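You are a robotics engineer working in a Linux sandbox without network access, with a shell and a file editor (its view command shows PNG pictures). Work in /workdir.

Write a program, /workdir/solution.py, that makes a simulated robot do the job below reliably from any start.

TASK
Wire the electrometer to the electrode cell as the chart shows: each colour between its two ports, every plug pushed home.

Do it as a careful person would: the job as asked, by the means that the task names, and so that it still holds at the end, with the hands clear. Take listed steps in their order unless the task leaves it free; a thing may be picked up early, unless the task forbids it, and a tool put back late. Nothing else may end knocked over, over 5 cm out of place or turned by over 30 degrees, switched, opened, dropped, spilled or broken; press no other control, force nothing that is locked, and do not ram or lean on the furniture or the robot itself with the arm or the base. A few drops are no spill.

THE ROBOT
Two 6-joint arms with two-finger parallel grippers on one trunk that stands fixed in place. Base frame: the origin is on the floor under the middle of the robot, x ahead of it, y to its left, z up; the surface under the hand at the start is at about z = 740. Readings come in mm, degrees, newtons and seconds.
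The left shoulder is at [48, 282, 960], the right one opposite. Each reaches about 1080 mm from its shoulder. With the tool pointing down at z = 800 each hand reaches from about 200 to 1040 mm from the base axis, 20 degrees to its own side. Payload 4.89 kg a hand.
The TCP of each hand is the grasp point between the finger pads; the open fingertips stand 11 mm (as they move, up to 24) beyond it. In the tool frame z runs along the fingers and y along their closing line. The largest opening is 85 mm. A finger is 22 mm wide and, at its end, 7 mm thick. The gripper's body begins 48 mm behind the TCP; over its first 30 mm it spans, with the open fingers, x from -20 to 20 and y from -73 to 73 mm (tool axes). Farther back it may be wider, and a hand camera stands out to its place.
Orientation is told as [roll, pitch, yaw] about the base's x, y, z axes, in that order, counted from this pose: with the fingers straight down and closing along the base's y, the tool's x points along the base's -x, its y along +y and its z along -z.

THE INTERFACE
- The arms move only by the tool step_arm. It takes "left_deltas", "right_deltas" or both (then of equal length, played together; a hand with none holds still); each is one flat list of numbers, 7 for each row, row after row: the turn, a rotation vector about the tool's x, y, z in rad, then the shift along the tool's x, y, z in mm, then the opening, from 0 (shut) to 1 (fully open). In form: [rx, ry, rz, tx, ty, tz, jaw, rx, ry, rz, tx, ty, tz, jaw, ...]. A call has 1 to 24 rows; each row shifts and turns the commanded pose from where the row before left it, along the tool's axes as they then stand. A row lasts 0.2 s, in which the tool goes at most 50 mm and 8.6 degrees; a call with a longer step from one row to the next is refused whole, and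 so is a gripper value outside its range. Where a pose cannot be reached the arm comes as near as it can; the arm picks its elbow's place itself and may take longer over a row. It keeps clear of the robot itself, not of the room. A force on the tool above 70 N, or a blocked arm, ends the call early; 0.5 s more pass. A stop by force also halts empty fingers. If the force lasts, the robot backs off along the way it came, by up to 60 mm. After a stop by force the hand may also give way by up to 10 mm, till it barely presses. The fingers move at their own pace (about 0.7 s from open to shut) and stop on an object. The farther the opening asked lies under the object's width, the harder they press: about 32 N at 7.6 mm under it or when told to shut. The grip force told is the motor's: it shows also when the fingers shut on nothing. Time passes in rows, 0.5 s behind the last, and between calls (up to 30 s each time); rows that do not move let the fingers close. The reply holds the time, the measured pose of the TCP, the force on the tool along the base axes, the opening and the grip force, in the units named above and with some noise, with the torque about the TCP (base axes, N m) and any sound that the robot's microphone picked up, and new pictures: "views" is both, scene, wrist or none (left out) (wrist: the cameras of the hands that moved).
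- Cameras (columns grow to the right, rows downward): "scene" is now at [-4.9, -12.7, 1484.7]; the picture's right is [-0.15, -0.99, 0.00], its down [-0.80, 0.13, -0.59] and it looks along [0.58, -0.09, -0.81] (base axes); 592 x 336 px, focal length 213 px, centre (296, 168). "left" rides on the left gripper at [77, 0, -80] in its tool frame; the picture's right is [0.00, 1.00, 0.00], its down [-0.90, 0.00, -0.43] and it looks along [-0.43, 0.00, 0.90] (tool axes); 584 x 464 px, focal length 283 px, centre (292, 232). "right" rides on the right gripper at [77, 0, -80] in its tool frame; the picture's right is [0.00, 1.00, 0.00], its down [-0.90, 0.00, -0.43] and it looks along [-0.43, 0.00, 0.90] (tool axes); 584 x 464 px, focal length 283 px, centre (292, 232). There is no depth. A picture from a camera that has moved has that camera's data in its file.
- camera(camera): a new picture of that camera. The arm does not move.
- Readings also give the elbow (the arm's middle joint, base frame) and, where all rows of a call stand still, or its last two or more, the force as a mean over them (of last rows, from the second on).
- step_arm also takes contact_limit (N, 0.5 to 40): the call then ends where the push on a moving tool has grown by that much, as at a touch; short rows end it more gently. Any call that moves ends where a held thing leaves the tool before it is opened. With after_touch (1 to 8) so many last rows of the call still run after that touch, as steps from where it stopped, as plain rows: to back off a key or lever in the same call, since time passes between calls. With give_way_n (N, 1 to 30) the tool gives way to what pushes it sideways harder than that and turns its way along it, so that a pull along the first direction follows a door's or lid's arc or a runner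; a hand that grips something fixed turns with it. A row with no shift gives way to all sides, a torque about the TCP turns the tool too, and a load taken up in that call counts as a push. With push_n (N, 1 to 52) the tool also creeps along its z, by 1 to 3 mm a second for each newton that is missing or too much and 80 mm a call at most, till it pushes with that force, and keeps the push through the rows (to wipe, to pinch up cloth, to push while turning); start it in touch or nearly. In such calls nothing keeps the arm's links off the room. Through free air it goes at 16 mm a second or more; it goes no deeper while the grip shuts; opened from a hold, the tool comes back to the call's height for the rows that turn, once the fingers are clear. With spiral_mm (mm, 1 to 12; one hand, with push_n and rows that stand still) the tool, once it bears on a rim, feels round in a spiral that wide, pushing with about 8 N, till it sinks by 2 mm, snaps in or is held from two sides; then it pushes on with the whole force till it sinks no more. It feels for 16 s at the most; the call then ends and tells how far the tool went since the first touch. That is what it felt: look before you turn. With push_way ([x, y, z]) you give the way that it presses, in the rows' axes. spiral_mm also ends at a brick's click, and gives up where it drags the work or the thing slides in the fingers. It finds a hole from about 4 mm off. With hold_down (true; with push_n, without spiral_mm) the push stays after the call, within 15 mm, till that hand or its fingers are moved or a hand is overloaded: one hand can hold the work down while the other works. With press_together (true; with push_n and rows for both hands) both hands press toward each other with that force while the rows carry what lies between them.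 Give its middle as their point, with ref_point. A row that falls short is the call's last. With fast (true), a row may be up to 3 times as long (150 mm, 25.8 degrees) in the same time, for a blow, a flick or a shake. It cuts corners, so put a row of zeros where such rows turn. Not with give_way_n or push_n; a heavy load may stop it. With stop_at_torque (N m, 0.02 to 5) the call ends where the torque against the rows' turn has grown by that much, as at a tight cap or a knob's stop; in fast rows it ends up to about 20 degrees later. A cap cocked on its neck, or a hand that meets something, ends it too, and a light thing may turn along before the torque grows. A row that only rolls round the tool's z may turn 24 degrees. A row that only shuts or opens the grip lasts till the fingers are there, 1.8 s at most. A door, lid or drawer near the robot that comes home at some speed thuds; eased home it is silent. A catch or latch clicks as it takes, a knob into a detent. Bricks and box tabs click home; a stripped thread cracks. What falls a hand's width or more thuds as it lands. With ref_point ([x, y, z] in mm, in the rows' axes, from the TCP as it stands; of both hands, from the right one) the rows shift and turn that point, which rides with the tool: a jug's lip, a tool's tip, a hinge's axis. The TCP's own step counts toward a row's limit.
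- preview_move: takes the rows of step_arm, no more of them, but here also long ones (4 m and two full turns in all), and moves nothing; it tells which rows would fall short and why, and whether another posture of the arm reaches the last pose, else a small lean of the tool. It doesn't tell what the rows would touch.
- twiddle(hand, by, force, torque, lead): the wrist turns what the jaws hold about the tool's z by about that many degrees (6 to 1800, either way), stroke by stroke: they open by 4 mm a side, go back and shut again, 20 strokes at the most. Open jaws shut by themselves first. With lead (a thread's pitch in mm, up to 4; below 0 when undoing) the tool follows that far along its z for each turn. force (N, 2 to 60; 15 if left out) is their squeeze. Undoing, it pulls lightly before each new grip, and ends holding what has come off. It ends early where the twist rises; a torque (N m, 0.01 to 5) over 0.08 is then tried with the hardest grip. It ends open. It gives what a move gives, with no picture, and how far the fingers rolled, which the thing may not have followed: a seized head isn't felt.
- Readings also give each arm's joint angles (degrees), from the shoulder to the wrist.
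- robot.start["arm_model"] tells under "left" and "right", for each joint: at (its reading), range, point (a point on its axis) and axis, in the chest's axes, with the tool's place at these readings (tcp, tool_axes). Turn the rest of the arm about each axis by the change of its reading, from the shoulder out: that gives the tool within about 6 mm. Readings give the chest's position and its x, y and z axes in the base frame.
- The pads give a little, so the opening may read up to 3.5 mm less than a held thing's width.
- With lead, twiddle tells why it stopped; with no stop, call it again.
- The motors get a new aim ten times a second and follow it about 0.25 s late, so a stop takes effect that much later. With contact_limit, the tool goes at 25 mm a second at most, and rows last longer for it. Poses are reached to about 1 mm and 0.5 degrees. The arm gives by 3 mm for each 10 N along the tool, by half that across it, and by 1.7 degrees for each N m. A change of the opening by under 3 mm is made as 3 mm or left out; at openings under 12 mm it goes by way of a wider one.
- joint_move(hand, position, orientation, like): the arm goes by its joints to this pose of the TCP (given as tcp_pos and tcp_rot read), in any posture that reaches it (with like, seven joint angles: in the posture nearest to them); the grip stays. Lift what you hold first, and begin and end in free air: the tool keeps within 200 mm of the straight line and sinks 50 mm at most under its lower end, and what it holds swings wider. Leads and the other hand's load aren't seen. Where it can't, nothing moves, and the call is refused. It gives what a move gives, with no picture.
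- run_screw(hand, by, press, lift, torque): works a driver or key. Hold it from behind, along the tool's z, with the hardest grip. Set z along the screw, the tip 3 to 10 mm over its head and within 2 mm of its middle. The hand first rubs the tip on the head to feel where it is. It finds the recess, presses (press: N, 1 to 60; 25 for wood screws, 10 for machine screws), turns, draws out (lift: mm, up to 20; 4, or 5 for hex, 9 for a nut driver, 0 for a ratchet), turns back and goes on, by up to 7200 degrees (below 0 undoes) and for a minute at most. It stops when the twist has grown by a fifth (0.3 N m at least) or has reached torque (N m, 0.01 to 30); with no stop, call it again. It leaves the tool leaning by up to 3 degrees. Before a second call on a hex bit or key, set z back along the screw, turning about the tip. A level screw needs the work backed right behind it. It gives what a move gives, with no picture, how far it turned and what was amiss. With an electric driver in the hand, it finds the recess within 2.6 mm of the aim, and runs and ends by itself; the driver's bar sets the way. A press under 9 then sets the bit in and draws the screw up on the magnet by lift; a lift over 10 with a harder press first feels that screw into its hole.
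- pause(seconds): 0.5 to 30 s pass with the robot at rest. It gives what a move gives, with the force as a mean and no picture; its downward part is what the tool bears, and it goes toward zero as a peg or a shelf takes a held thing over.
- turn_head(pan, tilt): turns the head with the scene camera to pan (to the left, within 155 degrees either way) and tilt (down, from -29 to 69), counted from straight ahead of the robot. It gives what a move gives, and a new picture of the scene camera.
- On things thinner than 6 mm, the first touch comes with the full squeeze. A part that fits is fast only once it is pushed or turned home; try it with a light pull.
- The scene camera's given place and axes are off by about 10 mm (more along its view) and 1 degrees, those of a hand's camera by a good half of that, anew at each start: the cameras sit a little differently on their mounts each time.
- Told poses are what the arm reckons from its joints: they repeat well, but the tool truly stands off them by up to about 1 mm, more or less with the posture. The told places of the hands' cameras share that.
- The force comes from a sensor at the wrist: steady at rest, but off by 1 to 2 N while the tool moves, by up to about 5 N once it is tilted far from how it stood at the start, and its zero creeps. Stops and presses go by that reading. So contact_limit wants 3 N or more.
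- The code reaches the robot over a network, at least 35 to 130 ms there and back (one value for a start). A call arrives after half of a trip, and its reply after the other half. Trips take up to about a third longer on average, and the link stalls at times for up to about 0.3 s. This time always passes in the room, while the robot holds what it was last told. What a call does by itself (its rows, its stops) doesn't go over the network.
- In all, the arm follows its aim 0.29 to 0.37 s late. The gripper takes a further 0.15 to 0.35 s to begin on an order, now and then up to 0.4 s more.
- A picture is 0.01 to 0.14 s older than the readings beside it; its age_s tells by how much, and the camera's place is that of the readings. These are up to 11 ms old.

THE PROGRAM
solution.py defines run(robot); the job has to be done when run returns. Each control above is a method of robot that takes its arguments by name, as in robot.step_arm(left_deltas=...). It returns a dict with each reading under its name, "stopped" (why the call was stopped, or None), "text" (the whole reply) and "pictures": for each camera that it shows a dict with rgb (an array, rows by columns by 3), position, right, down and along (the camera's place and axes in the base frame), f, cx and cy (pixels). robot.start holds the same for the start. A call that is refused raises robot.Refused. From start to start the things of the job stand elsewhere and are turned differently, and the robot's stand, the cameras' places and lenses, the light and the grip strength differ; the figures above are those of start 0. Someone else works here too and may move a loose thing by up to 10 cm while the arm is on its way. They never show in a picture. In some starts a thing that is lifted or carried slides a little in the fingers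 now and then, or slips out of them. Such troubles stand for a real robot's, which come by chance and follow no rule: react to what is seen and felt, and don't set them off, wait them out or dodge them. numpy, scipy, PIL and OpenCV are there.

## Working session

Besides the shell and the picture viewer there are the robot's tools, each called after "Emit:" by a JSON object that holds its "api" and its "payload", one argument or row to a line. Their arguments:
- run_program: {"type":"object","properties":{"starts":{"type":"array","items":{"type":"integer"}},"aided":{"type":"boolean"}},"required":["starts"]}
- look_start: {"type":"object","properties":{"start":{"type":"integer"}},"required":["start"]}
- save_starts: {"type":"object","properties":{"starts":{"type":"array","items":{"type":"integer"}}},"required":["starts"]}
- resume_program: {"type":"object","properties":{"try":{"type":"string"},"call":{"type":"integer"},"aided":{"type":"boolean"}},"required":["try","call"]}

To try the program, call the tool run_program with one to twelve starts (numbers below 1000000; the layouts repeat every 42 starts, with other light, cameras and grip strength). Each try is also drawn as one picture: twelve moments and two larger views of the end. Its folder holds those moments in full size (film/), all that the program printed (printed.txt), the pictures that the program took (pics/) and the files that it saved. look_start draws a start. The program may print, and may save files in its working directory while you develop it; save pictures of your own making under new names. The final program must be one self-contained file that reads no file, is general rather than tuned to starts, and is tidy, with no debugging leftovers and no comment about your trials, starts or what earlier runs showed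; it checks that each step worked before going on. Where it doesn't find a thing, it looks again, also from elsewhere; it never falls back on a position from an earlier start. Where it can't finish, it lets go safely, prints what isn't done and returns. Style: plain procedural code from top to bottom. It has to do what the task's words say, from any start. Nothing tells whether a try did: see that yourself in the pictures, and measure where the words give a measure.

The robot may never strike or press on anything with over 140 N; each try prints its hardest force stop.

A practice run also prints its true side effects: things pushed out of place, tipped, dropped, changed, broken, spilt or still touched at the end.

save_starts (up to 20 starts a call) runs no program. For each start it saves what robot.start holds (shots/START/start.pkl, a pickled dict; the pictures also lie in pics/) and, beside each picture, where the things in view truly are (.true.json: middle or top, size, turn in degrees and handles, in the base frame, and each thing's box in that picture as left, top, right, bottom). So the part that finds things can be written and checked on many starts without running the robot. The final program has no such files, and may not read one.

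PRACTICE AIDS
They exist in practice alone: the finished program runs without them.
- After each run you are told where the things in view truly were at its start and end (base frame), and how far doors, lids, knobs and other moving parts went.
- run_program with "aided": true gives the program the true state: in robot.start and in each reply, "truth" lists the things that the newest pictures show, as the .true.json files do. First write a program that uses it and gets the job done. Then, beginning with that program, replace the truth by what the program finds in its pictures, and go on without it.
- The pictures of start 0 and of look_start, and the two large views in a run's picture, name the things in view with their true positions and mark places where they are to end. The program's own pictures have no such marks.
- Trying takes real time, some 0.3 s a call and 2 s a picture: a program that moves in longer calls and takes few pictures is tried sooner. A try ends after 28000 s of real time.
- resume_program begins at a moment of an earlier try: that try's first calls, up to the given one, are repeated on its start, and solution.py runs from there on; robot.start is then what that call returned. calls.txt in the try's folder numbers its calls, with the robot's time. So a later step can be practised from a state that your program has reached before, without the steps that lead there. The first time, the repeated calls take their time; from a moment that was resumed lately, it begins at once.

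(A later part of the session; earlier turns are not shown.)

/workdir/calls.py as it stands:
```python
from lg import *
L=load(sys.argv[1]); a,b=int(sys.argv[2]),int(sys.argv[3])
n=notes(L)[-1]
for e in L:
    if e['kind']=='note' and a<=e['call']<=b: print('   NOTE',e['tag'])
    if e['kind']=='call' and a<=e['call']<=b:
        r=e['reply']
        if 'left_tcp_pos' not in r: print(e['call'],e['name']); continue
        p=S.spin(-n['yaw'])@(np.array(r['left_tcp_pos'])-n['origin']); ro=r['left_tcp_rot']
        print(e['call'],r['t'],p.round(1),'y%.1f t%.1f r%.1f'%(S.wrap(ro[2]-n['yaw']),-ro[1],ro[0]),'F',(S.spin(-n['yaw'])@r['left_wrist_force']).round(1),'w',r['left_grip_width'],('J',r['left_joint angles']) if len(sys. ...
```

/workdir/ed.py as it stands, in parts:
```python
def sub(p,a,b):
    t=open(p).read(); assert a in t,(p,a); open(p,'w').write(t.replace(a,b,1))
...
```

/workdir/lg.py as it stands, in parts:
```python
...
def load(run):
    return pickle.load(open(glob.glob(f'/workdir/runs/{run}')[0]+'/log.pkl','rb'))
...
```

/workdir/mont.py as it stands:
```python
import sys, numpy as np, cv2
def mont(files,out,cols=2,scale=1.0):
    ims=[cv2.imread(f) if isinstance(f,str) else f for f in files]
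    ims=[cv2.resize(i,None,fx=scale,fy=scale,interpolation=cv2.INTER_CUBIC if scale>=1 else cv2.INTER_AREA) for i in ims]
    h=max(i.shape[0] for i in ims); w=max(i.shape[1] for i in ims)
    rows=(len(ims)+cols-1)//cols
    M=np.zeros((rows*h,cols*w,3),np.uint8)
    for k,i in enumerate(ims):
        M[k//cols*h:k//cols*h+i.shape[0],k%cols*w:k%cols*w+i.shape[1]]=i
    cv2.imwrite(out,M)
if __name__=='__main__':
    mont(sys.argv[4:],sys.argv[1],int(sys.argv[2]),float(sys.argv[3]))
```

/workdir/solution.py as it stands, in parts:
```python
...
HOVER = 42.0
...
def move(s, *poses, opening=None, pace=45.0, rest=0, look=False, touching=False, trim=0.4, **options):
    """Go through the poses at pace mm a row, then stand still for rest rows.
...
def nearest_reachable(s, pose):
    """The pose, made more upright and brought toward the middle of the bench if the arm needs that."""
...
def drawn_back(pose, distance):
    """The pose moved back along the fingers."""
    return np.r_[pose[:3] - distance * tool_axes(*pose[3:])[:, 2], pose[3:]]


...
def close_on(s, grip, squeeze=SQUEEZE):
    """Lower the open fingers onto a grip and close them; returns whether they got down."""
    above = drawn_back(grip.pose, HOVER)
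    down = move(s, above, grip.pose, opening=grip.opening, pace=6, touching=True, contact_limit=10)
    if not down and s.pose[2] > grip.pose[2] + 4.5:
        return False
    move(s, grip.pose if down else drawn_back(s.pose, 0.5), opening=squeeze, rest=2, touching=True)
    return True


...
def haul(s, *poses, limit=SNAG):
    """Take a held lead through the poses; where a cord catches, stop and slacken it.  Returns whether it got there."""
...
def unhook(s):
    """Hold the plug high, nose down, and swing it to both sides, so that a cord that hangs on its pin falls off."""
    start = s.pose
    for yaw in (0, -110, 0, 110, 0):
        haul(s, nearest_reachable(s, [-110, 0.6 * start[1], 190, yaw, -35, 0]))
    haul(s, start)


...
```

```bash
cd /workdir && cat src/f_plan* src/z_run.py; cat ed.py; ls runs | tail -30
```

```text
# ---------------------------------------------------------------- planning

def fixed_obstacles():
    """Points on the boxes, on the cell's lid and knob, and on the apparatus to the left."""
    def block(xs, ys, zs):
        return np.array(list(product(xs, ys, zs)), float)

    fronts = np.r_[np.arange(-BOX_END, -26, 8), np.arange(27, BOX_END + 1, 8)]
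    return np.vstack([block([0], fronts, [15, 35, 55, 68, 78]), block([20, 45, 70], fronts[::2], [78]),
                      block([10, 45], np.arange(-165, -100, 15), [90]), block([30, 50], [-145, -125], [106]),
                      block(np.arange(-150, 40, 10), [403], [8, 20]), block(np.arange(-150, 40, 15), [432], [45, 75]),
                      block(np.arange(-70, 40, 15), [408], np.arange(40, 260, 25))])


OBSTACLES = fixed_obstacles()


def obstacles_near(s, place, but=None):
    """Points on all that the hand must not touch near a place, apart from one plug."""
    lengths, widths = np.arange(-24.0, 17, 8), [-PLUG_RADIUS, 0, PLUG_RADIUS]
    parts = [along_plug(seat(s, port), 0, np.arange(-48.0, 17, 8), widths) for port in s.gaps]
    parts += [along_plug(plug.place, plug.yaw, lengths, widths) for plug in s.loose if plug is not but]
    points = np.vstack([OBSTACLES] + [part.reshape(-1, 3) + rise * Z for part in parts for rise in (0, 4)])
    return points[np.linalg.norm((points - place)[:, :2], axis=1) < 160]


def clearance(pose, opening, points):
    """About how far the hand and its camera stay from these points."""
    x, y, z = ((points - pose[:3]) @ tool_axes(*pose[3:])).T
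    back = FINGERTIP - z
    depth, width = hand_size(back, opening)
    hand = np.max([np.abs(x) - depth, 0.85 * (np.abs(y) - width), -back], axis=0)
    camera = np.max([np.abs(x - 65) - 40, np.abs(y) - 25, z + 60], axis=0)
    return np.minimum(hand, camera).min(initial=50.0)


def make_grip(s, place, yaw, tilt, roll, radius, lift, points, spread=0.0):
    """A grip on a round thing lying at this place, with the fingertips lift above the bench; None if it collides.

    What lies within spread of the thing is taken with it.  The grip's cost tells how doubtful it is,
    its cover how far the fingertips reach past the thing's axis.
    """
    fingers = tool_axes(yaw, tilt, roll)[:, 2]
    tips = lift + 11 * abs(np.sin(np.radians(tilt))) + (radius + 7) * abs(np.sin(np.radians(roll)))
    cover = (tips - radius) / fingers[2]
    pose = np.r_[place + (cover - FINGERTIP) * fingers, yaw, tilt, roll]
    opening = GRIP_OPENING + 2 * (radius + spread - PLUG_RADIUS)
    room = clearance(pose, opening, points)
    if room < 0.5:
        return None
    widths = np.arange(radius + spread + 2.5, opening / 2 + 8, 1.5)
    footprints = along_plug(place, yaw, np.arange(-12.0, 13, 2), np.r_[-widths, widths])
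    in_the_way = sample(s.clutter if lift < 2 * CORD_RADIUS else s.lumps, footprints).max()
    cost = 70 * np.clip(4 * in_the_way - 1, 0, 1) + 2 * max(0.0, 4 - room)
    for tried in s.tried:
        cost += 8 * (np.linalg.norm(pose[:3] - tried[:3]) < 20) + 25 * (np.abs(pose[:3] - tried[:3]).max() < 2.5)
    return SimpleNamespace(pose=pose, opening=opening, cover=cover, cost=cost)


def foreign_colour(s, colour, points):
    return max(sample(tint, points).max() for name, tint in s.tints.items() if name != colour)


def plug_grips(s, plug):
    """The ways to take a plug by its body, the best first; a firm one will do for pushing it home."""
    points, grips = obstacles_near(s, plug.place, plug), []
    leans = [(8, 0, 0.3), (0, 0, 0.3), (0, 0, 4.3), (-12, 0, 0.0), (-22, 0, 0.0), (20, 0, 0.0)]
    leans += [(0, side * roll, 0.0) for roll in range(5, 30, 5) for side in (1, -1)]
    leans += [(tilt, roll, 0.0) for tilt in (-14, 14) for roll in (-14, 14)]
    for offset in (-6, -1, -11, 6, -16):
        place = plug.place + offset * heading(plug.yaw)
        crossed = foreign_colour(s, plug.colour, along_plug(place, plug.yaw, np.arange(-13.0, 14, 2), [-3, 3])) > 0.4
        for tilt, roll, lift in leans:
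            grip = make_grip(s, place, plug.yaw, tilt, roll, PLUG_RADIUS, lift, points)
            if grip:
                grip.firm = grip.cover > 3 and tilt >= 0 and -12 < offset < (0 if tilt else -5)
                grip.cost += 70 * crossed + 0.5 * abs(offset + 6) + 3 * max(0.0, 5 - grip.cover) + abs(tilt - 8) / 8
                grips.append(grip)
    return sorted(grips, key=lambda grip: grip.cost)


def cord_grips(s, colour, path):
    """The ways to take a cord that runs along this path, alone or with others.

    Each tells its length along the path and the yaw back to the start.
    """
    grips = []
    for step, (place, yaw) in list(enumerate(path))[2:60:2]:
        if place[0] < BENCH_EDGE + 8:
            continue
        points = obstacles_near(s, place)
        crossed = foreign_colour(s, colour, along_plug(place, yaw, np.arange(-12.0, 13, 2))) > 0.4
        for turn, (roll, spread) in product((180, 0), ((0, 0), (-8, 0), (8, 0), (0, 5), (0, 10), (0, 16))):
            grip = make_grip(s, place, yaw + turn, 0, roll, CORD_RADIUS, -0.5, points, spread)
            if grip:
                grip.length, grip.forward, grip.alone = 5.0 * (step + 1), wrap(yaw + 180), not (crossed or spread)
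                grip.cost += 0.12 * grip.length + abs(roll) + (turn == 0) + spread + 25 * (not grip.alone)
                grips.append(grip)
    return grips


def first_reachable(s, grips):
    """The first grip that the arm can reach, with its pose turned as the wrist has to."""
    for grip, turn in product(grips[:120], (0, 7, -7)):
        pose = within_reach(s, grip.pose + (0, 0, 0, turn, 0, 0))
        if pose is not None and within_reach(s, drawn_back(pose, HOVER)) is not None:
            grip.pose = pose
            return grip
    return None


def hindrance(s, port, plug):
    """The trouble that this plug would make in this port: hiding plugs near the panels, or crossing its own cord."""
    cost = abs(PORT_Y[port] - plug.place[1]) / 40
    for other in s.loose:
        if other is not plug:
            x, y, _ = other.place
            cost += np.interp(-x, [80, 110], [1, 0]) * np.interp(abs(y - PORT_Y[port]), [30, 70], [45, 0])
            other_is_left = (other.place - plug.place) @ heading(plug.yaw + 90) > 0
            cost += 10 * (other.colour == plug.colour and other_is_left == (PORT_Y[port] > 0))
    return cost


def filled_ports(s, colour):
    return [port for port in s.gaps if s.wiring[port] == colour]


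def exposure(s, plug):
    """High for the last plug of a lead if it lies in the middle, where the next cords would bury it."""
    return len(filled_ports(s, plug.colour)) * np.interp(abs(plug.place[1]), [110, 200], [20, 0])


def urgency(s, plug):
    """Low for plugs to be taken soon: first those that could be swept off the bench, then those near the panels."""
    anchored = len(filled_ports(s, plug.colour))
    outermost = max(-other.place[0] for other in s.loose if other.colour == plug.colour)
    if not anchored and outermost > 160:
        return np.interp(outermost, [160, 220], [-12, -22])
    return np.interp(-plug.place[0], [30, 90, 110, 160, 200], [0, 6, 24, 24, 0]) - 8 * anchored


def jostling(s, colour, place, goals):
    """The trouble of moving a plug, whose stiff cord drives its twin on, toward a panel or off the bench."""
    cost = 0.0
    for twin in s.loose:
        if twin.colour == colour and np.linalg.norm(twin.place - place) > 8:
            on_the_brink = np.interp(-(twin.place + 60 * heading(twin.yaw))[0], [215, 245], [0, 1])
            shove = np.interp((goals - place) @ heading(twin.yaw), [20, 160], [on_the_brink, 1])
            cost = shove * np.interp(-twin.place[0], [75, 130, 175, 205], [70, 15, 15, 60])
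    return cost


def free_spot(s, colour, place, yaws, least, handle=0.0):
    """A clear place, least mm or more from this one, and one of the yaws for a plug held handle mm behind it."""
    crowding = blur(s.clutter + 3 * s.lumps, 4)
    spots = np.array(list(product(np.arange(-190.0, -95, 10), np.arange(-330.0, 340, 15), [PLUG_RADIUS])))
    distances = np.linalg.norm(spots - place, axis=1)
    costs = 0.4 * distances + 0.3 * np.abs(spots[:, 0] + 125) + 1000 * (distances < least)
    costs += 0.6 * jostling(s, colour, place, spots)
    for port in filled_ports(s, colour):
        costs += 1000 * (np.linalg.norm(spots - seat(s, port), axis=1) > CORD_LENGTH - 110)
    options = []
    for yaw in yaws:
        hands = spots - handle * heading(yaw)
        astray = np.linalg.norm(hands - hands.clip((BENCH_EDGE + 10, -380, 0), (-70, 350, 10)), axis=1)
        around = along_plug(np.zeros(3), yaw, np.arange(-40.0, 41, 10), [-20, -10, 0, 10, 20]).reshape(-1, 3)
        crowd = sample(crowding, spots[:, None] + around).mean(axis=1)
        options += zip(costs + 900 * crowd + 5 * astray + 0.2 * abs(yaw - yaws[0]), spots, [yaw] * len(spots))
    options.sort(key=lambda option: option[0])
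    for _, spot, yaw in options[:30]:
        if within_reach(s, [*spot[:2], 25, yaw, 0, 0]) is not None:
            return spot, yaw
    return options[0][1:]


def overhangs(s, colour):
    """The places where a cord of this colour runs over the front edge."""
    edge = along_plug(np.array([BENCH_EDGE + 3, 0, CORD_RADIUS]), 90, np.arange(-400.0, 400))
    shown = np.float32(sample(blur(s.tints[colour], 1.2), edge))
    return [edge[row, 0] for row, _ in peaks(shown, 31, 0.35)[:3]]


def lost_cord(s, colour):
    """The cord of a plug that does not show, traced back from where it was last seen to where it may rise to a port."""
    ends = [(plug.place, plug.yaw) for plug in s.loose if plug.colour == colour]
    ends += [(onto(min(s.maps, key=lambda m: abs(m.eye[1] - PORT_Y[port])), seat(s, port)), 0.0)
             for port in filled_ports(s, colour)]
    if ends:
        path = trace_cord(s, colour, ends[0][0] + RELIEF_END * heading(ends[0][1]), ends[0][1] + 180)
    else:
        _, _, _, (column, row) = cv2.minMaxLoc(blur(s.tints[colour], 2))
        start = np.r_[MAP_CORNER + (row, column), CORD_RADIUS]
        path = max((trace_cord(s, colour, start, yaw) for yaw in range(0, 360, 45)), key=len)
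    return [(place, yaw + 180) for place, yaw in path[:22:-1]]


def cord_step(s, colour, end, path, cost, rise):
    """The step, if there is one, that moves the end of a lead by the cord along this path."""
    grip = first_reachable(s, sorted(cord_grips(s, colour, path), key=lambda grip: grip.cost))
    return [(cost + grip.cost, pull_cord, (colour, end, grip, rise))] if grip else []


def tries_near(s, place):
    return sum(np.linalg.norm(place - tried[:3]) < 30 for tried in s.tried)


def list_steps(s):
    """All that could be done next, as (cost, action, its arguments)."""
    steps = [(30 * s.pushes[port] + 10 * s.setbacks[port] - 50, push_again, (port,)) for port, gap in s.gaps.items()
             if gap > s.allowed[port] and s.pushes[port] < 7]
    for plug in s.loose:
        ports = [port for port, colour in s.wiring.items() if colour == plug.colour and port not in s.gaps]
        grips, cost = plug_grips(s, plug), urgency(s, plug)
        firm, best = first_reachable(s, [grip for grip in grips if grip.firm]), first_reachable(s, grips)
        for port in ports if firm else []:
            trouble = hindrance(s, port, plug) + jostling(s, plug.colour, plug.place, s.ports[port])
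            steps.append((cost + firm.cost + trouble + 8 * s.setbacks[port], move_plug, (plug, firm, port)))
        twin_first = any(twin.colour == plug.colour and twin.place[0] > max(plug.place[0], -75) for twin in s.loose)
        cost = max(cost, 0) + 20 * twin_first - exposure(s, plug)
        if best and (plug.place[0] > -95 or not firm or firm.cost > best.cost + 15):
            steps.append((cost + best.cost + 20, move_plug, (plug, best, None)))
        if not best or best.cost > 15:
            path = trace_cord(s, plug.colour, plug.place + RELIEF_END * heading(plug.yaw), plug.yaw + 180)
            steps += cord_step(s, plug.colour, plug.place, path, cost + 35, 35)
    for colour in COLOURS:
        filled = filled_ports(s, colour)
        if len(filled) == 1:
            steps.append((120 + 20 * tries_near(s, seat(s, filled[0])), lift_lead, filled))
        if sum(plug.colour == colour for plug in s.loose) + len(filled) < 2:
            steps += [(10 + 25 * tries_near(s, edge), fetch_up, (colour, edge)) for edge in overhangs(s, colour)]
            path = lost_cord(s, colour)
            steps += cord_step(s, colour, path[0][0], path, 70, 100) if path else []
    return steps


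# ---------------------------------------------------------------- the job

def open_ports(s):
    return [port for port in s.wiring if port not in s.gaps or s.gaps[port] > s.allowed[port]]


def wire_up(s):
    """Look, do the most promising step, and so on till every plug is seen to be home."""
    idle = 0
    for _ in range(ROUNDS):
        survey(s, aside=(0, 40, -40)[idle % 3])
        if not open_ports(s):
            return
        steps = list_steps(s)
        if min((step[0] for step in steps), default=np.inf) > 65:
            look_closer(s)
            steps = list_steps(s)
        idle = 0 if steps else idle + 1
        if idle > 3:
            break
        if steps:
            _, action, arguments = min(steps, key=lambda step: step[0])
            note(s, "step", action=action.__name__, cost=_, what=arguments, steps=steps)
            action(s, *arguments)
    raise Stuck("no way was found to go on")


def hands_off(s):
    """Put down what the hand still holds, and raise it clear of the leads."""
    take_hand(s, s.hand)
    if 1.5 < grip_width(s) < 16 and s.pose[0] < -PIN_END - 8:
        move(s, np.r_[s.pose[:2], FINGERTIP, s.pose[3:]], opening=SQUEEZE, pace=6, contact_limit=5)
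    let_go(s)
    move(s, drawn_back(s.pose, max(0.0, 2 * TRAVEL_HEIGHT - s.pose[2])), contact_limit=SNAG)


def run(robot):
    s = SimpleNamespace(robot=robot, reply=robot.start, hand=None, mount=np.zeros(6), heard=[], wiring={}, gaps={},
                        loose=[], tried=[], setbacks=[0] * 10, pushes=[0] * 10, allowed=[-np.inf] * 10, plain={})
    try:
        find_bench(s)
        calibrate(s)
        note(s, "cal")
        read_chart(s)
        wire_up(s)
        move(s, nearest_reachable(s, np.r_[s.pose[0], 0, s.pose[2:]]), contact_limit=SNAG)
    except (Stuck, robot.Refused) as trouble:
        left = [f"the {s.wiring[port]} plug for port {port + 1} from the left" for port in sorted(open_ports(s))]
        print(f"Not done, because {trouble}. Not home: {', '.join(left) or 'all plugs'}.")
        if s.hand:
            hands_off(s)
    else:
        print("All ten plugs are home.")


def sub(p,a,b):
    t=open(p).read(); assert a in t,(p,a); open(p,'w').write(t.replace(a,b,1))
def between(p,a,b,new):
    t=open(p).read(); i=t.index(a); j=t.index(b,i) if b else len(t); open(p,'w').write(t[:i]+new+t[j:])
H='src/a_head.py'; G='src/b_geom.py'; C='src/c_find.py'; D='src/d_chart.py'; E='src/e_see.py'; F='src/f_plan.py'; A='src/g_act.py'; R='src/z_run.py'
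026_start32
027_start30
027_start31
027_start32
027_start34
027_start39
027_start43
027_start72
027_start74
027_start77
027_start78
027_start80
027_start83
028_start78
029_start83
030_start83
031_start83
032_start83
033_start128
033_start129
033_start131
033_start133
033_start135
033_start137
033_start139
033_start142
033_start145
033_start147
033_start150
033_start153
```

```bash
cd /workdir && ls runs/033_start128 runs/025_start30; grep -ri "hardest" runs/*/*.txt | awk -F: '{print $1, $2, $3}' | tail -40; python3 calls.py 033_start128 207 213; cat fs.py
```

```text
runs/025_start30:
calls.txt
film
film.png
pics
printed.txt
solution.py

runs/033_start128:
calls.txt
film
film.png
log.pkl
notes.txt
pics
printed.txt
solution.py
207 1290.0 [ -59.2 -173.7  250.2] y-0.1 t-9.8 r-0.1 F [ 1.  -0.3 -0.9] w 21.7  
   NOTE survey
208 1304.8 [-58.1 175.2 249.2] y-0.1 t-9.8 r-0.1 F [ 1.5 -1.1 -0.6] w 21.7  
   NOTE survey
   NOTE gap
   NOTE gap
   NOTE gap
   NOTE gap
   NOTE gap
   NOTE gap
   NOTE gap
   NOTE gap
   NOTE gap
   NOTE gap
   NOTE step
209 1316.2 [-58.4 121.2  65.3] y-102.5 t0.1 r0.1 F [ 0.6 -0.6 -0.1] w 11.8  
   NOTE cord
210 1318.9 [-59.1 121.5  26.1] y-102.5 t0.1 r0.2 F [ 0.8 -0.5 -0.3] w 11.8  ['stopped in row 8 (left hand): the force on the tool passed i']
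211 1320.6 [-58.8 121.5  27. ] y-102.5 t0.1 r0.2 F [ 0.9 -0.4 -0.5] w 3.0  
   NOTE lay
212 1329.1 [-120.   221.5   33. ] y-102.5 t-0.1 r-0.2 F [ 0.7 -1.   0. ] w 3.0  
213 1330.4 [-120.   221.5   33. ] y-102.5 t-0.1 r-0.2 F [ 0.6 -0.4 -0.4] w 12.5  
from lg import *
for run in sys.argv[1:]:
    L=load(run); n=notes(L)[-1]; last=None
    for e in L:
        if e['kind']=='note' and e['tag']=='step': last=e
        if e['kind']=='call':
            r=e['reply']; t=r.get('text','')
            ex=[l[:160] for l in t.split('\n') if not l.startswith(('left','right','chest','head ','t:','pictures')) and l.strip()]
            ex=[l[:75] for l in ex if not any(k in l for k in ('snap','stops so far','changed by as much','camera'))]
            if ex and 'left_tcp_pos' in r:
                p=S.spin(-n['yaw'])@(np.array(r['left_tcp_pos'])-n['origin'])
                print(run,e['call'],last and (last['call'],last['action']),p.round(),(S.spin(-n['yaw'])@r['left_wrist_force']).round(),r['left_grip_width'],ex)
```

```bash
cd /workdir && python3 - <<'E'
from lg import *
L=load('033_start128')
for e in L:
    if e['kind']=='call' and e['call']==210: print(e['reply']['text'])
E
cat runs/033_start128/printed.txt | tail; cat runs/025_start30/printed.txt | tail; cat notes.txt | tail -40
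```

```text
t: 1318.9
left_tcp_pos: [532.2, 593.5, 766.9]
left_tcp_rot: [0.2, -0.1, -102.5]
left_wrist_force: [0.8, -0.5, -0.3]
left_ft_torque: [0.1, 0.12, -0.03]
left_grip_width: 11.8
left_grasp_force: 0.0
left_joint angles: [-35.7, 25.3, 0.0, 123.5, 148.9, 89.8, -138.2]
left_elbow: [211.9, 519.9, 1344.0]
right_tcp_pos: [404.9, -462.1, 1100.3]
right_tcp_rot: [0.0, 0.0, 0.0]
right_wrist_force: [0.5, 1.2, 0.7]
right_ft_torque: [-0.18, 0.08, 0.01]
right_grip_width: 85.1
right_grasp_force: 0.1
right_joint angles: [-29.6, -23.8, 0.0, 114.8, 91.0, 90.0, -29.6]
right_elbow: [-86.0, -328.9, 1349.1]
left joints allow a turn about the tool's z of: [30.0, -310.0]
chest position: [0.1, -0.0, 960.0]
chest axes: [[1.0, 0.0, 0.0], [0.0, 1.0, 0.0001], [0.0, -0.0001, 1.0]]
head pan, tilt: [43.3, 51.3]
stops so far: 1, the hardest at 70 N
stopped in row 8 (left hand): the force on the tool passed its limit at 70 N (the readings are from after the stop); the commanded pose is now the measured one
All ten plugs are home.
real 2477 cpu 161
All ten plugs are home.
```

```bash
cd /workdir && python3 - <<'E'
from ed import *
sub(A,'''    above = drawn_back(grip.pose, HOVER)
    down = move(s, above, grip.pose, opening=grip.opening, pace=6, touching=True, contact_limit=10)
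''','''    way_down = [drawn_back(grip.pose, height) for height in (HOVER, 9, 6, 4, 2, 0)]
    down = move(s, *way_down, opening=grip.opening, pace=6, touching=True, contact_limit=10)
''')
sub(A,'''        haul(s, nearest_reachable(s, [-110, 0.6 * start[1], 190, yaw, -35, 0]))
''','''        if not haul(s, nearest_reachable(s, [-110, 0.6 * start[1], 190, yaw, -35, 0])):
            break
''')
E
python3 final.py && cp solution.py v/final_3.py && cp -r src v/src_final3 && grep -n "note(\|harness\|truth\|open(" solution.py
```

```text
unused top: set()
attrs never read: set()
1450 lines; longest 120 ; over 120: 0
```

Emit:
{"api": "run_program", "payload": {
  "starts": [1008,1012,1014,1016,1018,1020,1022,1023,1025,1026,1028,1030],
  "aided": false
}}

```text
start 1008: the program ran to its end; ended at 1641 s after 284 calls; force stops 0; side effects: none; picture: runs/034_start1008/film.png
truly, at the start (base frame, mm): red test lead middle [680.0, 165.0, 744.0]; red plug middle [542.0, 86.0, 746.0], turned -62.0 degrees; red plug middle [527.0, 113.0, 746.0], turned -89.0 degrees; white test lead middle [450.0, -215.0, 743.0]; white plug middle [523.0, -71.0, 746.0], turned 136.0 degrees; white plug middle [553.0, -91.0, 746.0], turned -18.0 degrees; blue test lead middle [692.0, 164.0, 744.0]; blue plug middle [792.0, 295.0, 746.0], turned 22.0 degrees; blue plug middle [819.0, 260.0, 747.0], turned 143.0 degrees; green test lead middle [367.0, -151.0, 743.0]; green plug middle [429.0, -2.0, 746.0], turned 140.0 degrees; green plug middle [460.0, -19.0, 746.0], turned 28.0 degrees; yellow test lead middle [810.0, 157.0, 743.0]; yellow plug middle [692.0, 46.0, 746.0], turned 151.0 degrees; yellow plug middle [671.0, 75.0, 746.0], turned 137.0 degrees
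truly, at the end (base frame, mm): red test lead middle [547.0, 36.0, 754.0]; red plug middle [761.0, 87.0, 778.0], turned 43.0 degrees; red plug middle [510.0, -165.0, 778.0], turned 27.0 degrees; white test lead middle [556.0, -69.0, 773.0]; white plug middle [480.0, -195.0, 778.0], turned -155.0 degrees; white plug middle [701.0, 26.0, 778.0], turned 44.0 degrees; blue test lead middle [588.0, 86.0, 753.0]; blue plug middle [731.0, 57.0, 778.0], turned 44.0 degrees; blue plug middle [601.0, -73.0, 778.0], turned -75.0 degrees; green test lead middle [593.0, 75.0, 760.0]; green plug middle [792.0, 117.0, 778.0], turned -119.0 degrees; green plug middle [570.0, -104.0, 778.0], turned 41.0 degrees; yellow test lead middle [591.0, 11.0, 769.0]; yellow plug middle [540.0, -134.0, 778.0], turned 45.0 degrees; yellow plug middle [670.0, -4.0, 778.0], turned 45.0 degrees
All ten plugs are home.

start 1012: the program ran to its end; ended at 1050 s after 183 calls; force stops 0; side effects: none; picture: runs/034_start1012/film.png
truly, at the start (base frame, mm): red test lead middle [415.0, 681.0, 743.0]; red plug middle [425.0, 520.0, 746.0], turned -12.0 degrees; red plug middle [389.0, 521.0, 746.0], turned -169.0 degrees; white test lead middle [497.0, 280.0, 743.0]; white plug middle [507.0, 445.0, 746.0], turned 171.0 degrees; white plug middle [538.0, 430.0, 746.0], turned 155.0 degrees; blue test lead middle [477.0, 646.0, 743.0]; blue plug middle [456.0, 804.0, 746.0], turned 179.0 degrees; blue plug middle [491.0, 808.0, 746.0], turned 9.0 degrees; green test lead middle [424.0, 233.0, 744.0]; green plug middle [381.0, 387.0, 746.0], turned -158.0 degrees; green plug middle [422.0, 393.0, 746.0], turned -171.0 degrees; yellow test lead middle [551.0, 698.0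, 743.0]; yellow plug middle [556.0, 536.0, 746.0], turned -166.0 degrees; yellow plug middle [520.0, 539.0, 746.0], turned -176.0 degrees
truly, at the end (base frame, mm): red test lead middle [456.0, 467.0, 756.0]; red plug middle [577.0, 294.0, 778.0], turned -76.0 degrees; white test lead middle [463.0, 409.0, 763.0]; white plug middle [577.0, 251.0, 778.0], turned 90.0 degrees; white plug middle [577.0, 564.0, 778.0], turned 84.0 degrees; blue test lead middle [431.0, 537.0, 754.0]; blue plug middle [577.0, 607.0, 778.0], turned -86.0 degrees; blue plug middle [577.0, 423.0, 778.0], turned -89.0 degrees; green test lead middle [475.0, 532.0, 760.0]; green plug middle [577.0, 380.0, 778.0], turned -161.0 degrees; yellow test lead middle [529.0, 496.0, 772.0]; yellow plug middle [577.0, 521.0, 778.0], turned 83.0 degrees; yellow plug middle [577.0, 337.0, 778.0], turned 89.0 degrees
All ten plugs are home.

start 1014: the program ran to its end; ended at 1986 s after 311 calls; force stops 0; side effects: none; picture: runs/034_start1014/film.png
truly, at the start (base frame, mm): red test lead middle [638.0, 254.0, 742.0]; red plug middle [567.0, 109.0, 746.0], turned -33.0 degrees; red plug middle [536.0, 128.0, 746.0], turned -33.0 degrees; white test lead middle [375.0, -101.0, 744.0]; white plug middle [525.0, -28.0, 746.0], turned -64.0 degrees; white plug middle [532.0, -84.0, 746.0], turned 41.0 degrees; blue test lead middle [706.0, 165.0, 744.0]; blue plug middle [798.0, 298.0, 747.0], turned 164.0 degrees; blue plug middle [827.0, 273.0, 747.0], turned -47.0 degrees; green test lead middle [380.0, -122.0, 744.0]; green plug middle [442.0, 27.0, 746.0], turned 140.0 degrees; green plug middle [474.0, 10.0, 747.0], turned -172.0 degrees; yellow test lead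 middle [726.0, 166.0, 743.0]; yellow plug middle [664.0, 18.0, 746.0], turned 167.0 degrees; yellow plug middle [631.0, 33.0, 747.0], turned -18.0 degrees
truly, at the end (base frame, mm): red test lead middle [551.0, 28.0, 760.0]; red plug middle [761.0, 87.0, 778.0], turned 44.0 degrees; red plug middle [509.0, -164.0, 778.0], turned 45.0 degrees; white test lead middle [538.0, 14.0, 773.0]; white plug middle [701.0, 26.0, 778.0], turned 45.0 degrees; white plug middle [479.0, -195.0, 778.0], turned 44.0 degrees; blue test lead middle [609.0, 68.0, 766.0]; blue plug middle [731.0, 57.0, 778.0], turned -134.0 degrees; blue plug middle [601.0, -73.0, 778.0], turned -133.0 degrees; green test lead middle [603.0, 73.0, 758.0]; green plug middle [571.0, -104.0, 778.0], turned 43.0 degrees; yellow test lead middle [595.0, 40.0, 778.0]; yellow plug middle [670.0, -4.0, 778.0], turned 45.0 degrees; yellow plug middle [541.0, -134.0, 778.0], turned 44.0 degrees
All ten plugs are home.

start 1016: the program ran to its end; ended at 2546 s after 390 calls; force stops 0; side effects: rw yellow lead a on the floor; rw yellow lead b on the floor; picture: runs/034_start1016/film.png
truly, at the start (base frame, mm): red test lead middle [771.0, 219.0, 743.0]; red plug middle [648.0, 115.0, 746.0], turned -57.0 degrees; red plug middle [626.0, 146.0, 746.0], turned 133.0 degrees; white test lead middle [491.0, -190.0, 743.0]; white plug middle [580.0, -54.0, 746.0], turned 131.0 degrees; white plug middle [607.0, -77.0, 746.0], turned 16.0 degrees; blue test lead middle [751.0, 147.0, 743.0]; blue plug middle [844.0, 277.0, 746.0], turned 129.0 degrees; blue plug middle [878.0, 252.0, 746.0], turned -40.0 degrees; green test lead middle [398.0, -83.0, 743.0]; green plug middle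 [510.0, 33.0, 746.0], turned 120.0 degrees; green plug middle [533.0, 6.0, 746.0], turned 5.0 degrees; yellow test lead middle [829.0, 121.0, 743.0]; yellow plug middle [726.0, -3.0, 746.0], turned 151.0 degrees; yellow plug middle [701.0, 23.0, 746.0], turned 141.0 degrees
truly, at the end (base frame, mm): red test lead middle [640.0, 28.0, 760.0]; red plug middle [832.0, 87.0, 778.0], turned 34.0 degrees; white test lead middle [603.0, -28.0, 762.0]; white plug middle [771.0, 26.0, 778.0], turned 47.0 degrees; white plug middle [550.0, -195.0, 778.0], turned 45.0 degrees; blue test lead middle [705.0, 58.0, 759.0]; blue plug middle [672.0, -73.0, 778.0], turned -135.0 degrees; blue plug middle [802.0, 57.0, 778.0], turned 43.0 degrees; green test lead middle [653.0, 75.0, 764.0]; green plug middle [862.0, 118.0, 778.0], turned 42.0 degrees; green plug middle [641.0, -104.0, 778.0], turned 44.0 degrees; yellow test lead middle [813.0, 398.0, 7.0]; dial thermometer middle [1000.0, 271.0, 791.0], turned -135.0 degrees; specimen carrier middle [1045.0, 317.0, 823.0], turned -135.0 degrees; air filter middle [964.0, 356.0, 760.0], turned -135.0 degrees; carrier board middle [1041.0, 377.0, 759.0], turned -135.0 degrees
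Not done, because no way was found to go on. Not home: the yellow plug for port 5 from the left, the yellow plug for port 8 from the left.

start 1018: the program ran to its end; ended at 1299 s after 214 calls; force stops 0; side effects: none; picture: runs/034_start1018/film.png
truly, at the start (base frame, mm): red test lead middle [826.0, 320.0, 743.0]; red plug middle [719.0, 202.0, 746.0], turned -55.0 degrees; red plug middle [696.0, 229.0, 746.0], turned 136.0 degrees; white test lead middle [563.0, -77.0, 743.0]; white plug middle [665.0, 51.0, 746.0], turned 134.0 degrees; white plug middle [686.0, 24.0, 746.0], turned 139.0 degrees; blue test lead middle [788.0, 186.0, 743.0]; blue plug middle [888.0, 312.0, 746.0], turned 115.0 degrees; blue plug middle [916.0, 286.0, 747.0], turned 166.0 degrees; green test lead middle [479.0, -150.0, 745.0]; green plug middle [548.0, -1.0, 746.0], turned 147.0 degrees; green plug middle [575.0, -24.0, 746.0], turned -27.0 degrees; yellow test lead middle [861.0, 198.0, 743.0]; yellow plug middle [774.0, 60.0, 746.0], turned -176.0 degrees; yellow plug middle [749.0, 85.0, 746.0], turned 134.0 degrees
truly, at the end (base frame, mm): red test lead middle [659.0, 86.0, 755.0]; red plug middle [868.0, 122.0, 778.0], turned -127.0 degrees; red plug middle [616.0, -129.0, 778.0], turned 37.0 degrees; white test lead middle [616.0, 31.0, 764.0]; white plug middle [807.0, 61.0, 778.0], turned -134.0 degrees; white plug middle [586.0, -160.0, 778.0], turned 47.0 degrees; blue test lead middle [677.0, 127.0, 755.0]; blue plug middle [707.0, -38.0, 778.0], turned 30.0 degrees; blue plug middle [837.0, 92.0, 778.0], turned 36.0 degrees; green test lead middle [696.0, 89.0, 767.0]; green plug middle [677.0, -69.0, 778.0], turned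 36.0 degrees; green plug middle [898.0, 153.0, 778.0], turned -135.0 degrees; yellow test lead middle [719.0, 22.0, 771.0]; yellow plug middle [646.0, -99.0, 778.0], turned -135.0 degrees; yellow plug middle [776.0, 31.0, 778.0], turned 45.0 degrees
All ten plugs are home.

start 1020: the program ran to its end; ended at 1557 s after 244 calls; force stops 0; side effects: none; picture: runs/034_start1020/film.png
truly, at the start (base frame, mm): red test lead middle [414.0, 680.0, 743.0]; red plug middle [432.0, 520.0, 746.0], turned -8.0 degrees; red plug middle [396.0, 520.0, 746.0], turned -168.0 degrees; white test lead middle [547.0, 241.0, 743.0]; white plug middle [495.0, 394.0, 746.0], turned -174.0 degrees; white plug middle [530.0, 401.0, 746.0], turned 53.0 degrees; blue test lead middle [429.0, 596.0, 743.0]; blue plug middle [420.0, 757.0, 746.0], turned 161.0 degrees; blue plug middle [456.0, 755.0, 746.0], turned 6.0 degrees; green test lead middle [339.0, 270.0, 710.0]; green plug middle [381.0, 418.0, 747.0], turned -26.0 degrees; green plug middle [414.0, 398.0, 747.0], turned -31.0 degrees; yellow test lead middle [527.0, 696.0, 743.0]; yellow plug middle [555.0, 537.0, 746.0], turned -162.0 degrees; yellow plug middle [519.0, 534.0, 746.0], turned -170.0 degrees
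truly, at the end (base frame, mm): red test lead middle [480.0, 475.0, 763.0]; red plug middle [577.0, 649.0, 778.0], turned -89.0 degrees; red plug middle [577.0, 294.0, 778.0], turned 87.0 degrees; white test lead middle [444.0, 411.0, 756.0]; white plug middle [577.0, 564.0, 778.0], turned 89.0 degrees; white plug middle [577.0, 251.0, 778.0], turned 89.0 degrees; blue test lead middle [472.0, 524.0, 757.0]; blue plug middle [577.0, 607.0, 778.0], turned 89.0 degrees; blue plug middle [577.0, 423.0, 778.0], turned 88.0 degrees; green test lead middle [487.0, 516.0, 759.0]; green plug middle [577.0, 380.0, 778.0], turned -90.0 degrees; yellow test lead middle [301.0, 726.0, 651.0]; yellow plug middle [386.0, 667.0, 747.0], turned 43.0 degrees; yellow plug middle [388.0, 649.0, 747.0], turned 46.0 degrees; dial thermometer middle [566.0, 899.0, 791.0], turned -90.0 degrees; carrier board middle [520.0, 1003.0, 759.0], turned -90.0 degrees
Not done, because no way was found to go on. Not home: the yellow plug for port 5 from the left, the yellow plug for port 8 from the left.

start 1022: the program ran to its end; ended at 1623 s after 257 calls; force stops 0; side effects: none; picture: runs/034_start1022/film.png
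truly, at the start (base frame, mm): red test lead middle [379.0, 778.0, 743.0]; red plug middle [416.0, 621.0, 746.0], turned -1.0 degrees; red plug middle [380.0, 617.0, 746.0], turned -164.0 degrees; white test lead middle [449.0, 220.0, 744.0]; white plug middle [506.0, 371.0, 746.0], turned 159.0 degrees; white plug middle [541.0, 353.0, 746.0], turned 150.0 degrees; blue test lead middle [479.0, 638.0, 743.0]; blue plug middle [454.0, 797.0, 746.0], turned 164.0 degrees; blue plug middle [490.0, 799.0, 746.0], turned 6.0 degrees; green test lead middle [420.0, 254.0, 744.0]; green plug middle [398.0, 414.0, 746.0], turned 3.0 degrees; green plug middle [434.0, 416.0, 746.0], turned 3.0 degrees; yellow test lead middle [518.0, 762.0, 744.0]; yellow plug middle [557.0, 613.0, 746.0], turned -177.0 degrees; yellow plug middle [521.0, 615.0, 746.0], turned 179.0 degrees
truly, at the end (base frame, mm): red test lead middle [457.0, 466.0, 760.0]; red plug middle [577.0, 650.0, 778.0], turned -89.0 degrees; white test lead middle [443.0, 404.0, 756.0]; white plug middle [577.0, 564.0, 778.0], turned -88.0 degrees; white plug middle [577.0, 251.0, 778.0], turned 88.0 degrees; blue test lead middle [468.0, 540.0, 756.0]; blue plug middle [577.0, 607.0, 778.0], turned -84.0 degrees; blue plug middle [577.0, 423.0, 778.0], turned -89.0 degrees; green test lead middle [463.0, 511.0, 755.0]; green plug middle [577.0, 693.0, 778.0], turned -87.0 degrees; green plug middle [577.0, 380.0, 778.0], turned 90.0 degrees; yellow test lead middle [495.0, 469.0, 762.0]; yellow plug middle [577.0, 337.0, 778.0], turned 93.0 degrees; yellow plug middle [577.0, 521.0, 778.0], turned 91.0 degrees
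All ten plugs are home.

start 1023: the program ran to its end; ended at 1193 s after 210 calls; force stops 0; side effects: none; picture: runs/034_start1023/film.png
truly, at the start (base frame, mm): red test lead middle [409.0, 741.0, 743.0]; red plug middle [415.0, 579.0, 746.0], turned -15.0 degrees; red plug middle [380.0, 582.0, 746.0], turned -170.0 degrees; white test lead middle [437.0, 201.0, 744.0]; white plug middle [505.0, 351.0, 746.0], turned -50.0 degrees; white plug middle [542.0, 309.0, 747.0], turned 142.0 degrees; blue test lead middle [465.0, 608.0, 743.0]; blue plug middle [457.0, 769.0, 746.0], turned 157.0 degrees; blue plug middle [493.0, 767.0, 746.0], turned 8.0 degrees; green test lead middle [392.0, 227.0, 744.0]; green plug middle [382.0, 387.0, 746.0], turned 176.0 degrees; green plug middle [418.0, 386.0, 746.0], turned 173.0 degrees; yellow test lead middle [530.0, 642.0, 743.0]; yellow plug middle [541.0, 482.0, 746.0], turned -172.0 degrees; yellow plug middle [506.0, 481.0, 746.0], turned -175.0 degrees; dial thermometer middle [565.0, 899.0, 791.0], turned -90.0 degrees
truly, at the end (base frame, mm): red test lead middle [451.0, 473.0, 757.0]; red plug middle [577.0, 650.0, 778.0], turned 4.0 degrees; white test lead middle [457.0, 411.0, 758.0]; white plug middle [577.0, 564.0, 778.0], turned -93.0 degrees; white plug middle [577.0, 251.0, 778.0], turned 93.0 degrees; blue test lead middle [445.0, 516.0, 755.0]; blue plug middle [577.0, 423.0, 778.0], turned -90.0 degrees; blue plug middle [577.0, 607.0, 778.0], turned -88.0 degrees; green test lead middle [452.0, 512.0, 756.0]; green plug middle [577.0, 693.0, 778.0], turned -89.0 degrees; green plug middle [577.0, 380.0, 778.0], turned -86.0 degrees; yellow test lead middle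 [490.0, 446.0, 758.0]; yellow plug middle [577.0, 521.0, 778.0], turned 90.0 degrees; yellow plug middle [577.0, 337.0, 778.0], turned 89.0 degrees
All ten plugs are home.

start 1025: the program ran to its end; ended at 1023 s after 183 calls; force stops 0; side effects: none; picture: runs/034_start1025/film.png
truly, at the start (base frame, mm): red test lead middle [748.0, 371.0, 743.0]; red plug middle [645.0, 245.0, 746.0], turned -54.0 degrees; red plug middle [623.0, 273.0, 746.0], turned 134.0 degrees; white test lead middle [464.0, -63.0, 743.0]; white plug middle [580.0, 48.0, 746.0], turned 121.0 degrees; white plug middle [602.0, 20.0, 746.0], turned -12.0 degrees; blue test lead middle [698.0, 251.0, 743.0]; blue plug middle [806.0, 371.0, 746.0], turned 114.0 degrees; blue plug middle [830.0, 344.0, 746.0], turned -37.0 degrees; green test lead middle [350.0, -24.0, 743.0]; green plug middle [468.0, 86.0, 746.0], turned 121.0 degrees; green plug middle [489.0, 57.0, 746.0], turned -28.0 degrees; yellow test lead middle [782.0, 241.0, 743.0]; yellow plug middle [683.0, 112.0, 746.0], turned 155.0 degrees; yellow plug middle [657.0, 137.0, 746.0], turned 144.0 degrees
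truly, at the end (base frame, mm): red test lead middle [600.0, 139.0, 761.0]; red plug middle [545.0, -58.0, 778.0], turned 49.0 degrees; white test lead middle [552.0, 97.0, 762.0]; white plug middle [515.0, -89.0, 778.0], turned 44.0 degrees; white plug middle [736.0, 132.0, 778.0], turned 40.0 degrees; blue test lead middle [613.0, 157.0, 756.0]; blue plug middle [767.0, 163.0, 778.0], turned 42.0 degrees; blue plug middle [637.0, 33.0, 778.0], turned -104.0 degrees; green test lead middle [611.0, 159.0, 758.0]; green plug middle [606.0, 2.0, 778.0], turned 43.0 degrees; yellow test lead middle [624.0, 130.0, 763.0]; yellow plug middle [706.0, 102.0, 778.0], turned 45.0 degrees; yellow plug middle [576.0, -28.0, 778.0], turned 44.0 degrees
All ten plugs are home.

start 1026: the program ran to its end; ended at 1423 s after 241 calls; force stops 0; side effects: none; picture: runs/034_start1026/film.png
truly, at the start (base frame, mm): red test lead middle [393.0, 791.0, 743.0]; red plug middle [411.0, 631.0, 746.0], turned -8.0 degrees; red plug middle [375.0, 631.0, 746.0], turned -169.0 degrees; white test lead middle [535.0, 208.0, 743.0]; white plug middle [498.0, 358.0, 746.0], turned -161.0 degrees; white plug middle [531.0, 372.0, 746.0], turned 36.0 degrees; blue test lead middle [476.0, 639.0, 743.0]; blue plug middle [455.0, 799.0, 746.0], turned 166.0 degrees; blue plug middle [491.0, 800.0, 746.0], turned 10.0 degrees; green test lead middle [443.0, 243.0, 743.0]; green plug middle [394.0, 397.0, 746.0], turned -175.0 degrees; green plug middle [429.0, 404.0, 746.0], turned 52.0 degrees; yellow test lead middle [540.0, 670.0, 743.0]; yellow plug middle [556.0, 509.0, 746.0], turned -167.0 degrees; yellow plug middle [520.0, 510.0, 746.0], turned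 -174.0 degrees; air filter middle [480.0, 933.0, 760.0], turned -90.0 degrees
truly, at the end (base frame, mm): red test lead middle [458.0, 464.0, 756.0]; red plug middle [577.0, 294.0, 778.0], turned -82.0 degrees; white test lead middle [516.0, 374.0, 758.0]; white plug middle [577.0, 564.0, 778.0], turned 91.0 degrees; white plug middle [577.0, 251.0, 778.0], turned 90.0 degrees; blue test lead middle [465.0, 519.0, 756.0]; blue plug middle [577.0, 607.0, 778.0], turned 89.0 degrees; blue plug middle [577.0, 423.0, 778.0], turned -87.0 degrees; green test lead middle [475.0, 494.0, 756.0]; green plug middle [577.0, 380.0, 778.0], turned 89.0 degrees; yellow test lead middle [529.0, 491.0, 767.0]; yellow plug middle [577.0, 521.0, 778.0], turned 88.0 degrees; yellow plug middle [577.0, 337.0, 778.0], turned 89.0 degrees
All ten plugs are home.

start 1028: the program ran to its end; ended at 2160 s after 369 calls; force stops 0; side effects: none; picture: runs/034_start1028/film.png
truly, at the start (base frame, mm): red test lead middle [670.0, 229.0, 739.0]; red plug middle [597.0, 86.0, 746.0], turned -33.0 degrees; red plug middle [567.0, 105.0, 746.0], turned -32.0 degrees; white test lead middle [445.0, -189.0, 743.0]; white plug middle [548.0, -66.0, 746.0], turned 124.0 degrees; white plug middle [573.0, -92.0, 746.0], turned 9.0 degrees; blue test lead middle [710.0, 115.0, 744.0]; blue plug middle [827.0, 230.0, 746.0], turned 132.0 degrees; blue plug middle [842.0, 202.0, 746.0], turned 132.0 degrees; green test lead middle [395.0, -98.0, 743.0]; green plug middle [518.0, 7.0, 746.0], turned 114.0 degrees; green plug middle [538.0, -23.0, 746.0], turned -1.0 degrees; yellow test lead middle [704.0, 103.0, 744.0]; yellow plug middle [669.0, -54.0,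 746.0], turned 162.0 degrees; yellow plug middle [650.0, -48.0, 746.0], turned 161.0 degrees
truly, at the end (base frame, mm): red test lead middle [582.0, 7.0, 758.0]; red plug middle [797.0, 52.0, 778.0], turned -132.0 degrees; red plug middle [545.0, -200.0, 778.0], turned 45.0 degrees; white test lead middle [537.0, -34.0, 757.0]; white plug middle [736.0, -9.0, 778.0], turned 44.0 degrees; white plug middle [515.0, -230.0, 778.0], turned 66.0 degrees; blue test lead middle [601.0, 42.0, 756.0]; blue plug middle [636.0, -109.0, 778.0], turned 39.0 degrees; blue plug middle [766.0, 21.0, 778.0], turned -134.0 degrees; green test lead middle [608.0, 32.0, 758.0]; green plug middle [827.0, 82.0, 778.0], turned 43.0 degrees; green plug middle [606.0, -139.0, 778.0], turned 31.0 degrees; yellow test lead middle [579.0, 7.0, 756.0]; yellow plug middle [576.0, -169.0, 778.0], turned -135.0 degrees; yellow plug middle [706.0, -39.0, 778.0], turned 40.0 degrees
All ten plugs are home.

start 1030: the program ran to its end; ended at 1388 s after 234 calls; force stops 0; side effects: none; picture: runs/034_start1030/film.png
truly, at the start (base frame, mm): red test lead middle [406.0, 710.0, 743.0]; red plug middle [419.0, 549.0, 746.0], turned -12.0 degrees; red plug middle [383.0, 550.0, 746.0], turned -167.0 degrees; white test lead middle [524.0, 304.0, 744.0]; white plug middle [524.0, 465.0, 746.0], turned 177.0 degrees; white plug middle [547.0, 463.0, 746.0], turned 178.0 degrees; blue test lead middle [472.0, 683.0, 743.0]; blue plug middle [457.0, 844.0, 746.0], turned 159.0 degrees; blue plug middle [493.0, 843.0, 746.0], turned 11.0 degrees; green test lead middle [480.0, 261.0, 743.0]; green plug middle [402.0, 401.0, 746.0], turned 24.0 degrees; green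 plug middle [435.0, 417.0, 746.0], turned 19.0 degrees; yellow test lead middle [533.0, 718.0, 743.0]; yellow plug middle [556.0, 560.0, 746.0], turned -166.0 degrees; yellow plug middle [521.0, 555.0, 746.0], turned -169.0 degrees; air filter middle [480.0, 983.0, 760.0], turned -90.0 degrees
truly, at the end (base frame, mm): red test lead middle [460.0, 516.0, 758.0]; red plug middle [577.0, 344.0, 778.0], turned 86.0 degrees; white test lead middle [503.0, 428.0, 767.0]; white plug middle [577.0, 301.0, 778.0], turned 90.0 degrees; white plug middle [577.0, 614.0, 778.0], turned -89.0 degrees; blue test lead middle [462.0, 548.0, 757.0]; blue plug middle [577.0, 657.0, 778.0], turned 89.0 degrees; blue plug middle [577.0, 473.0, 778.0], turned 84.0 degrees; green test lead middle [479.0, 537.0, 760.0]; green plug middle [577.0, 430.0, 778.0], turned 90.0 degrees; yellow test lead middle [539.0, 527.0, 773.0]; yellow plug middle [577.0, 571.0, 778.0], turned -90.0 degrees; yellow plug middle [577.0, 387.0, 778.0], turned 90.0 degrees
All ten plugs are home.
```

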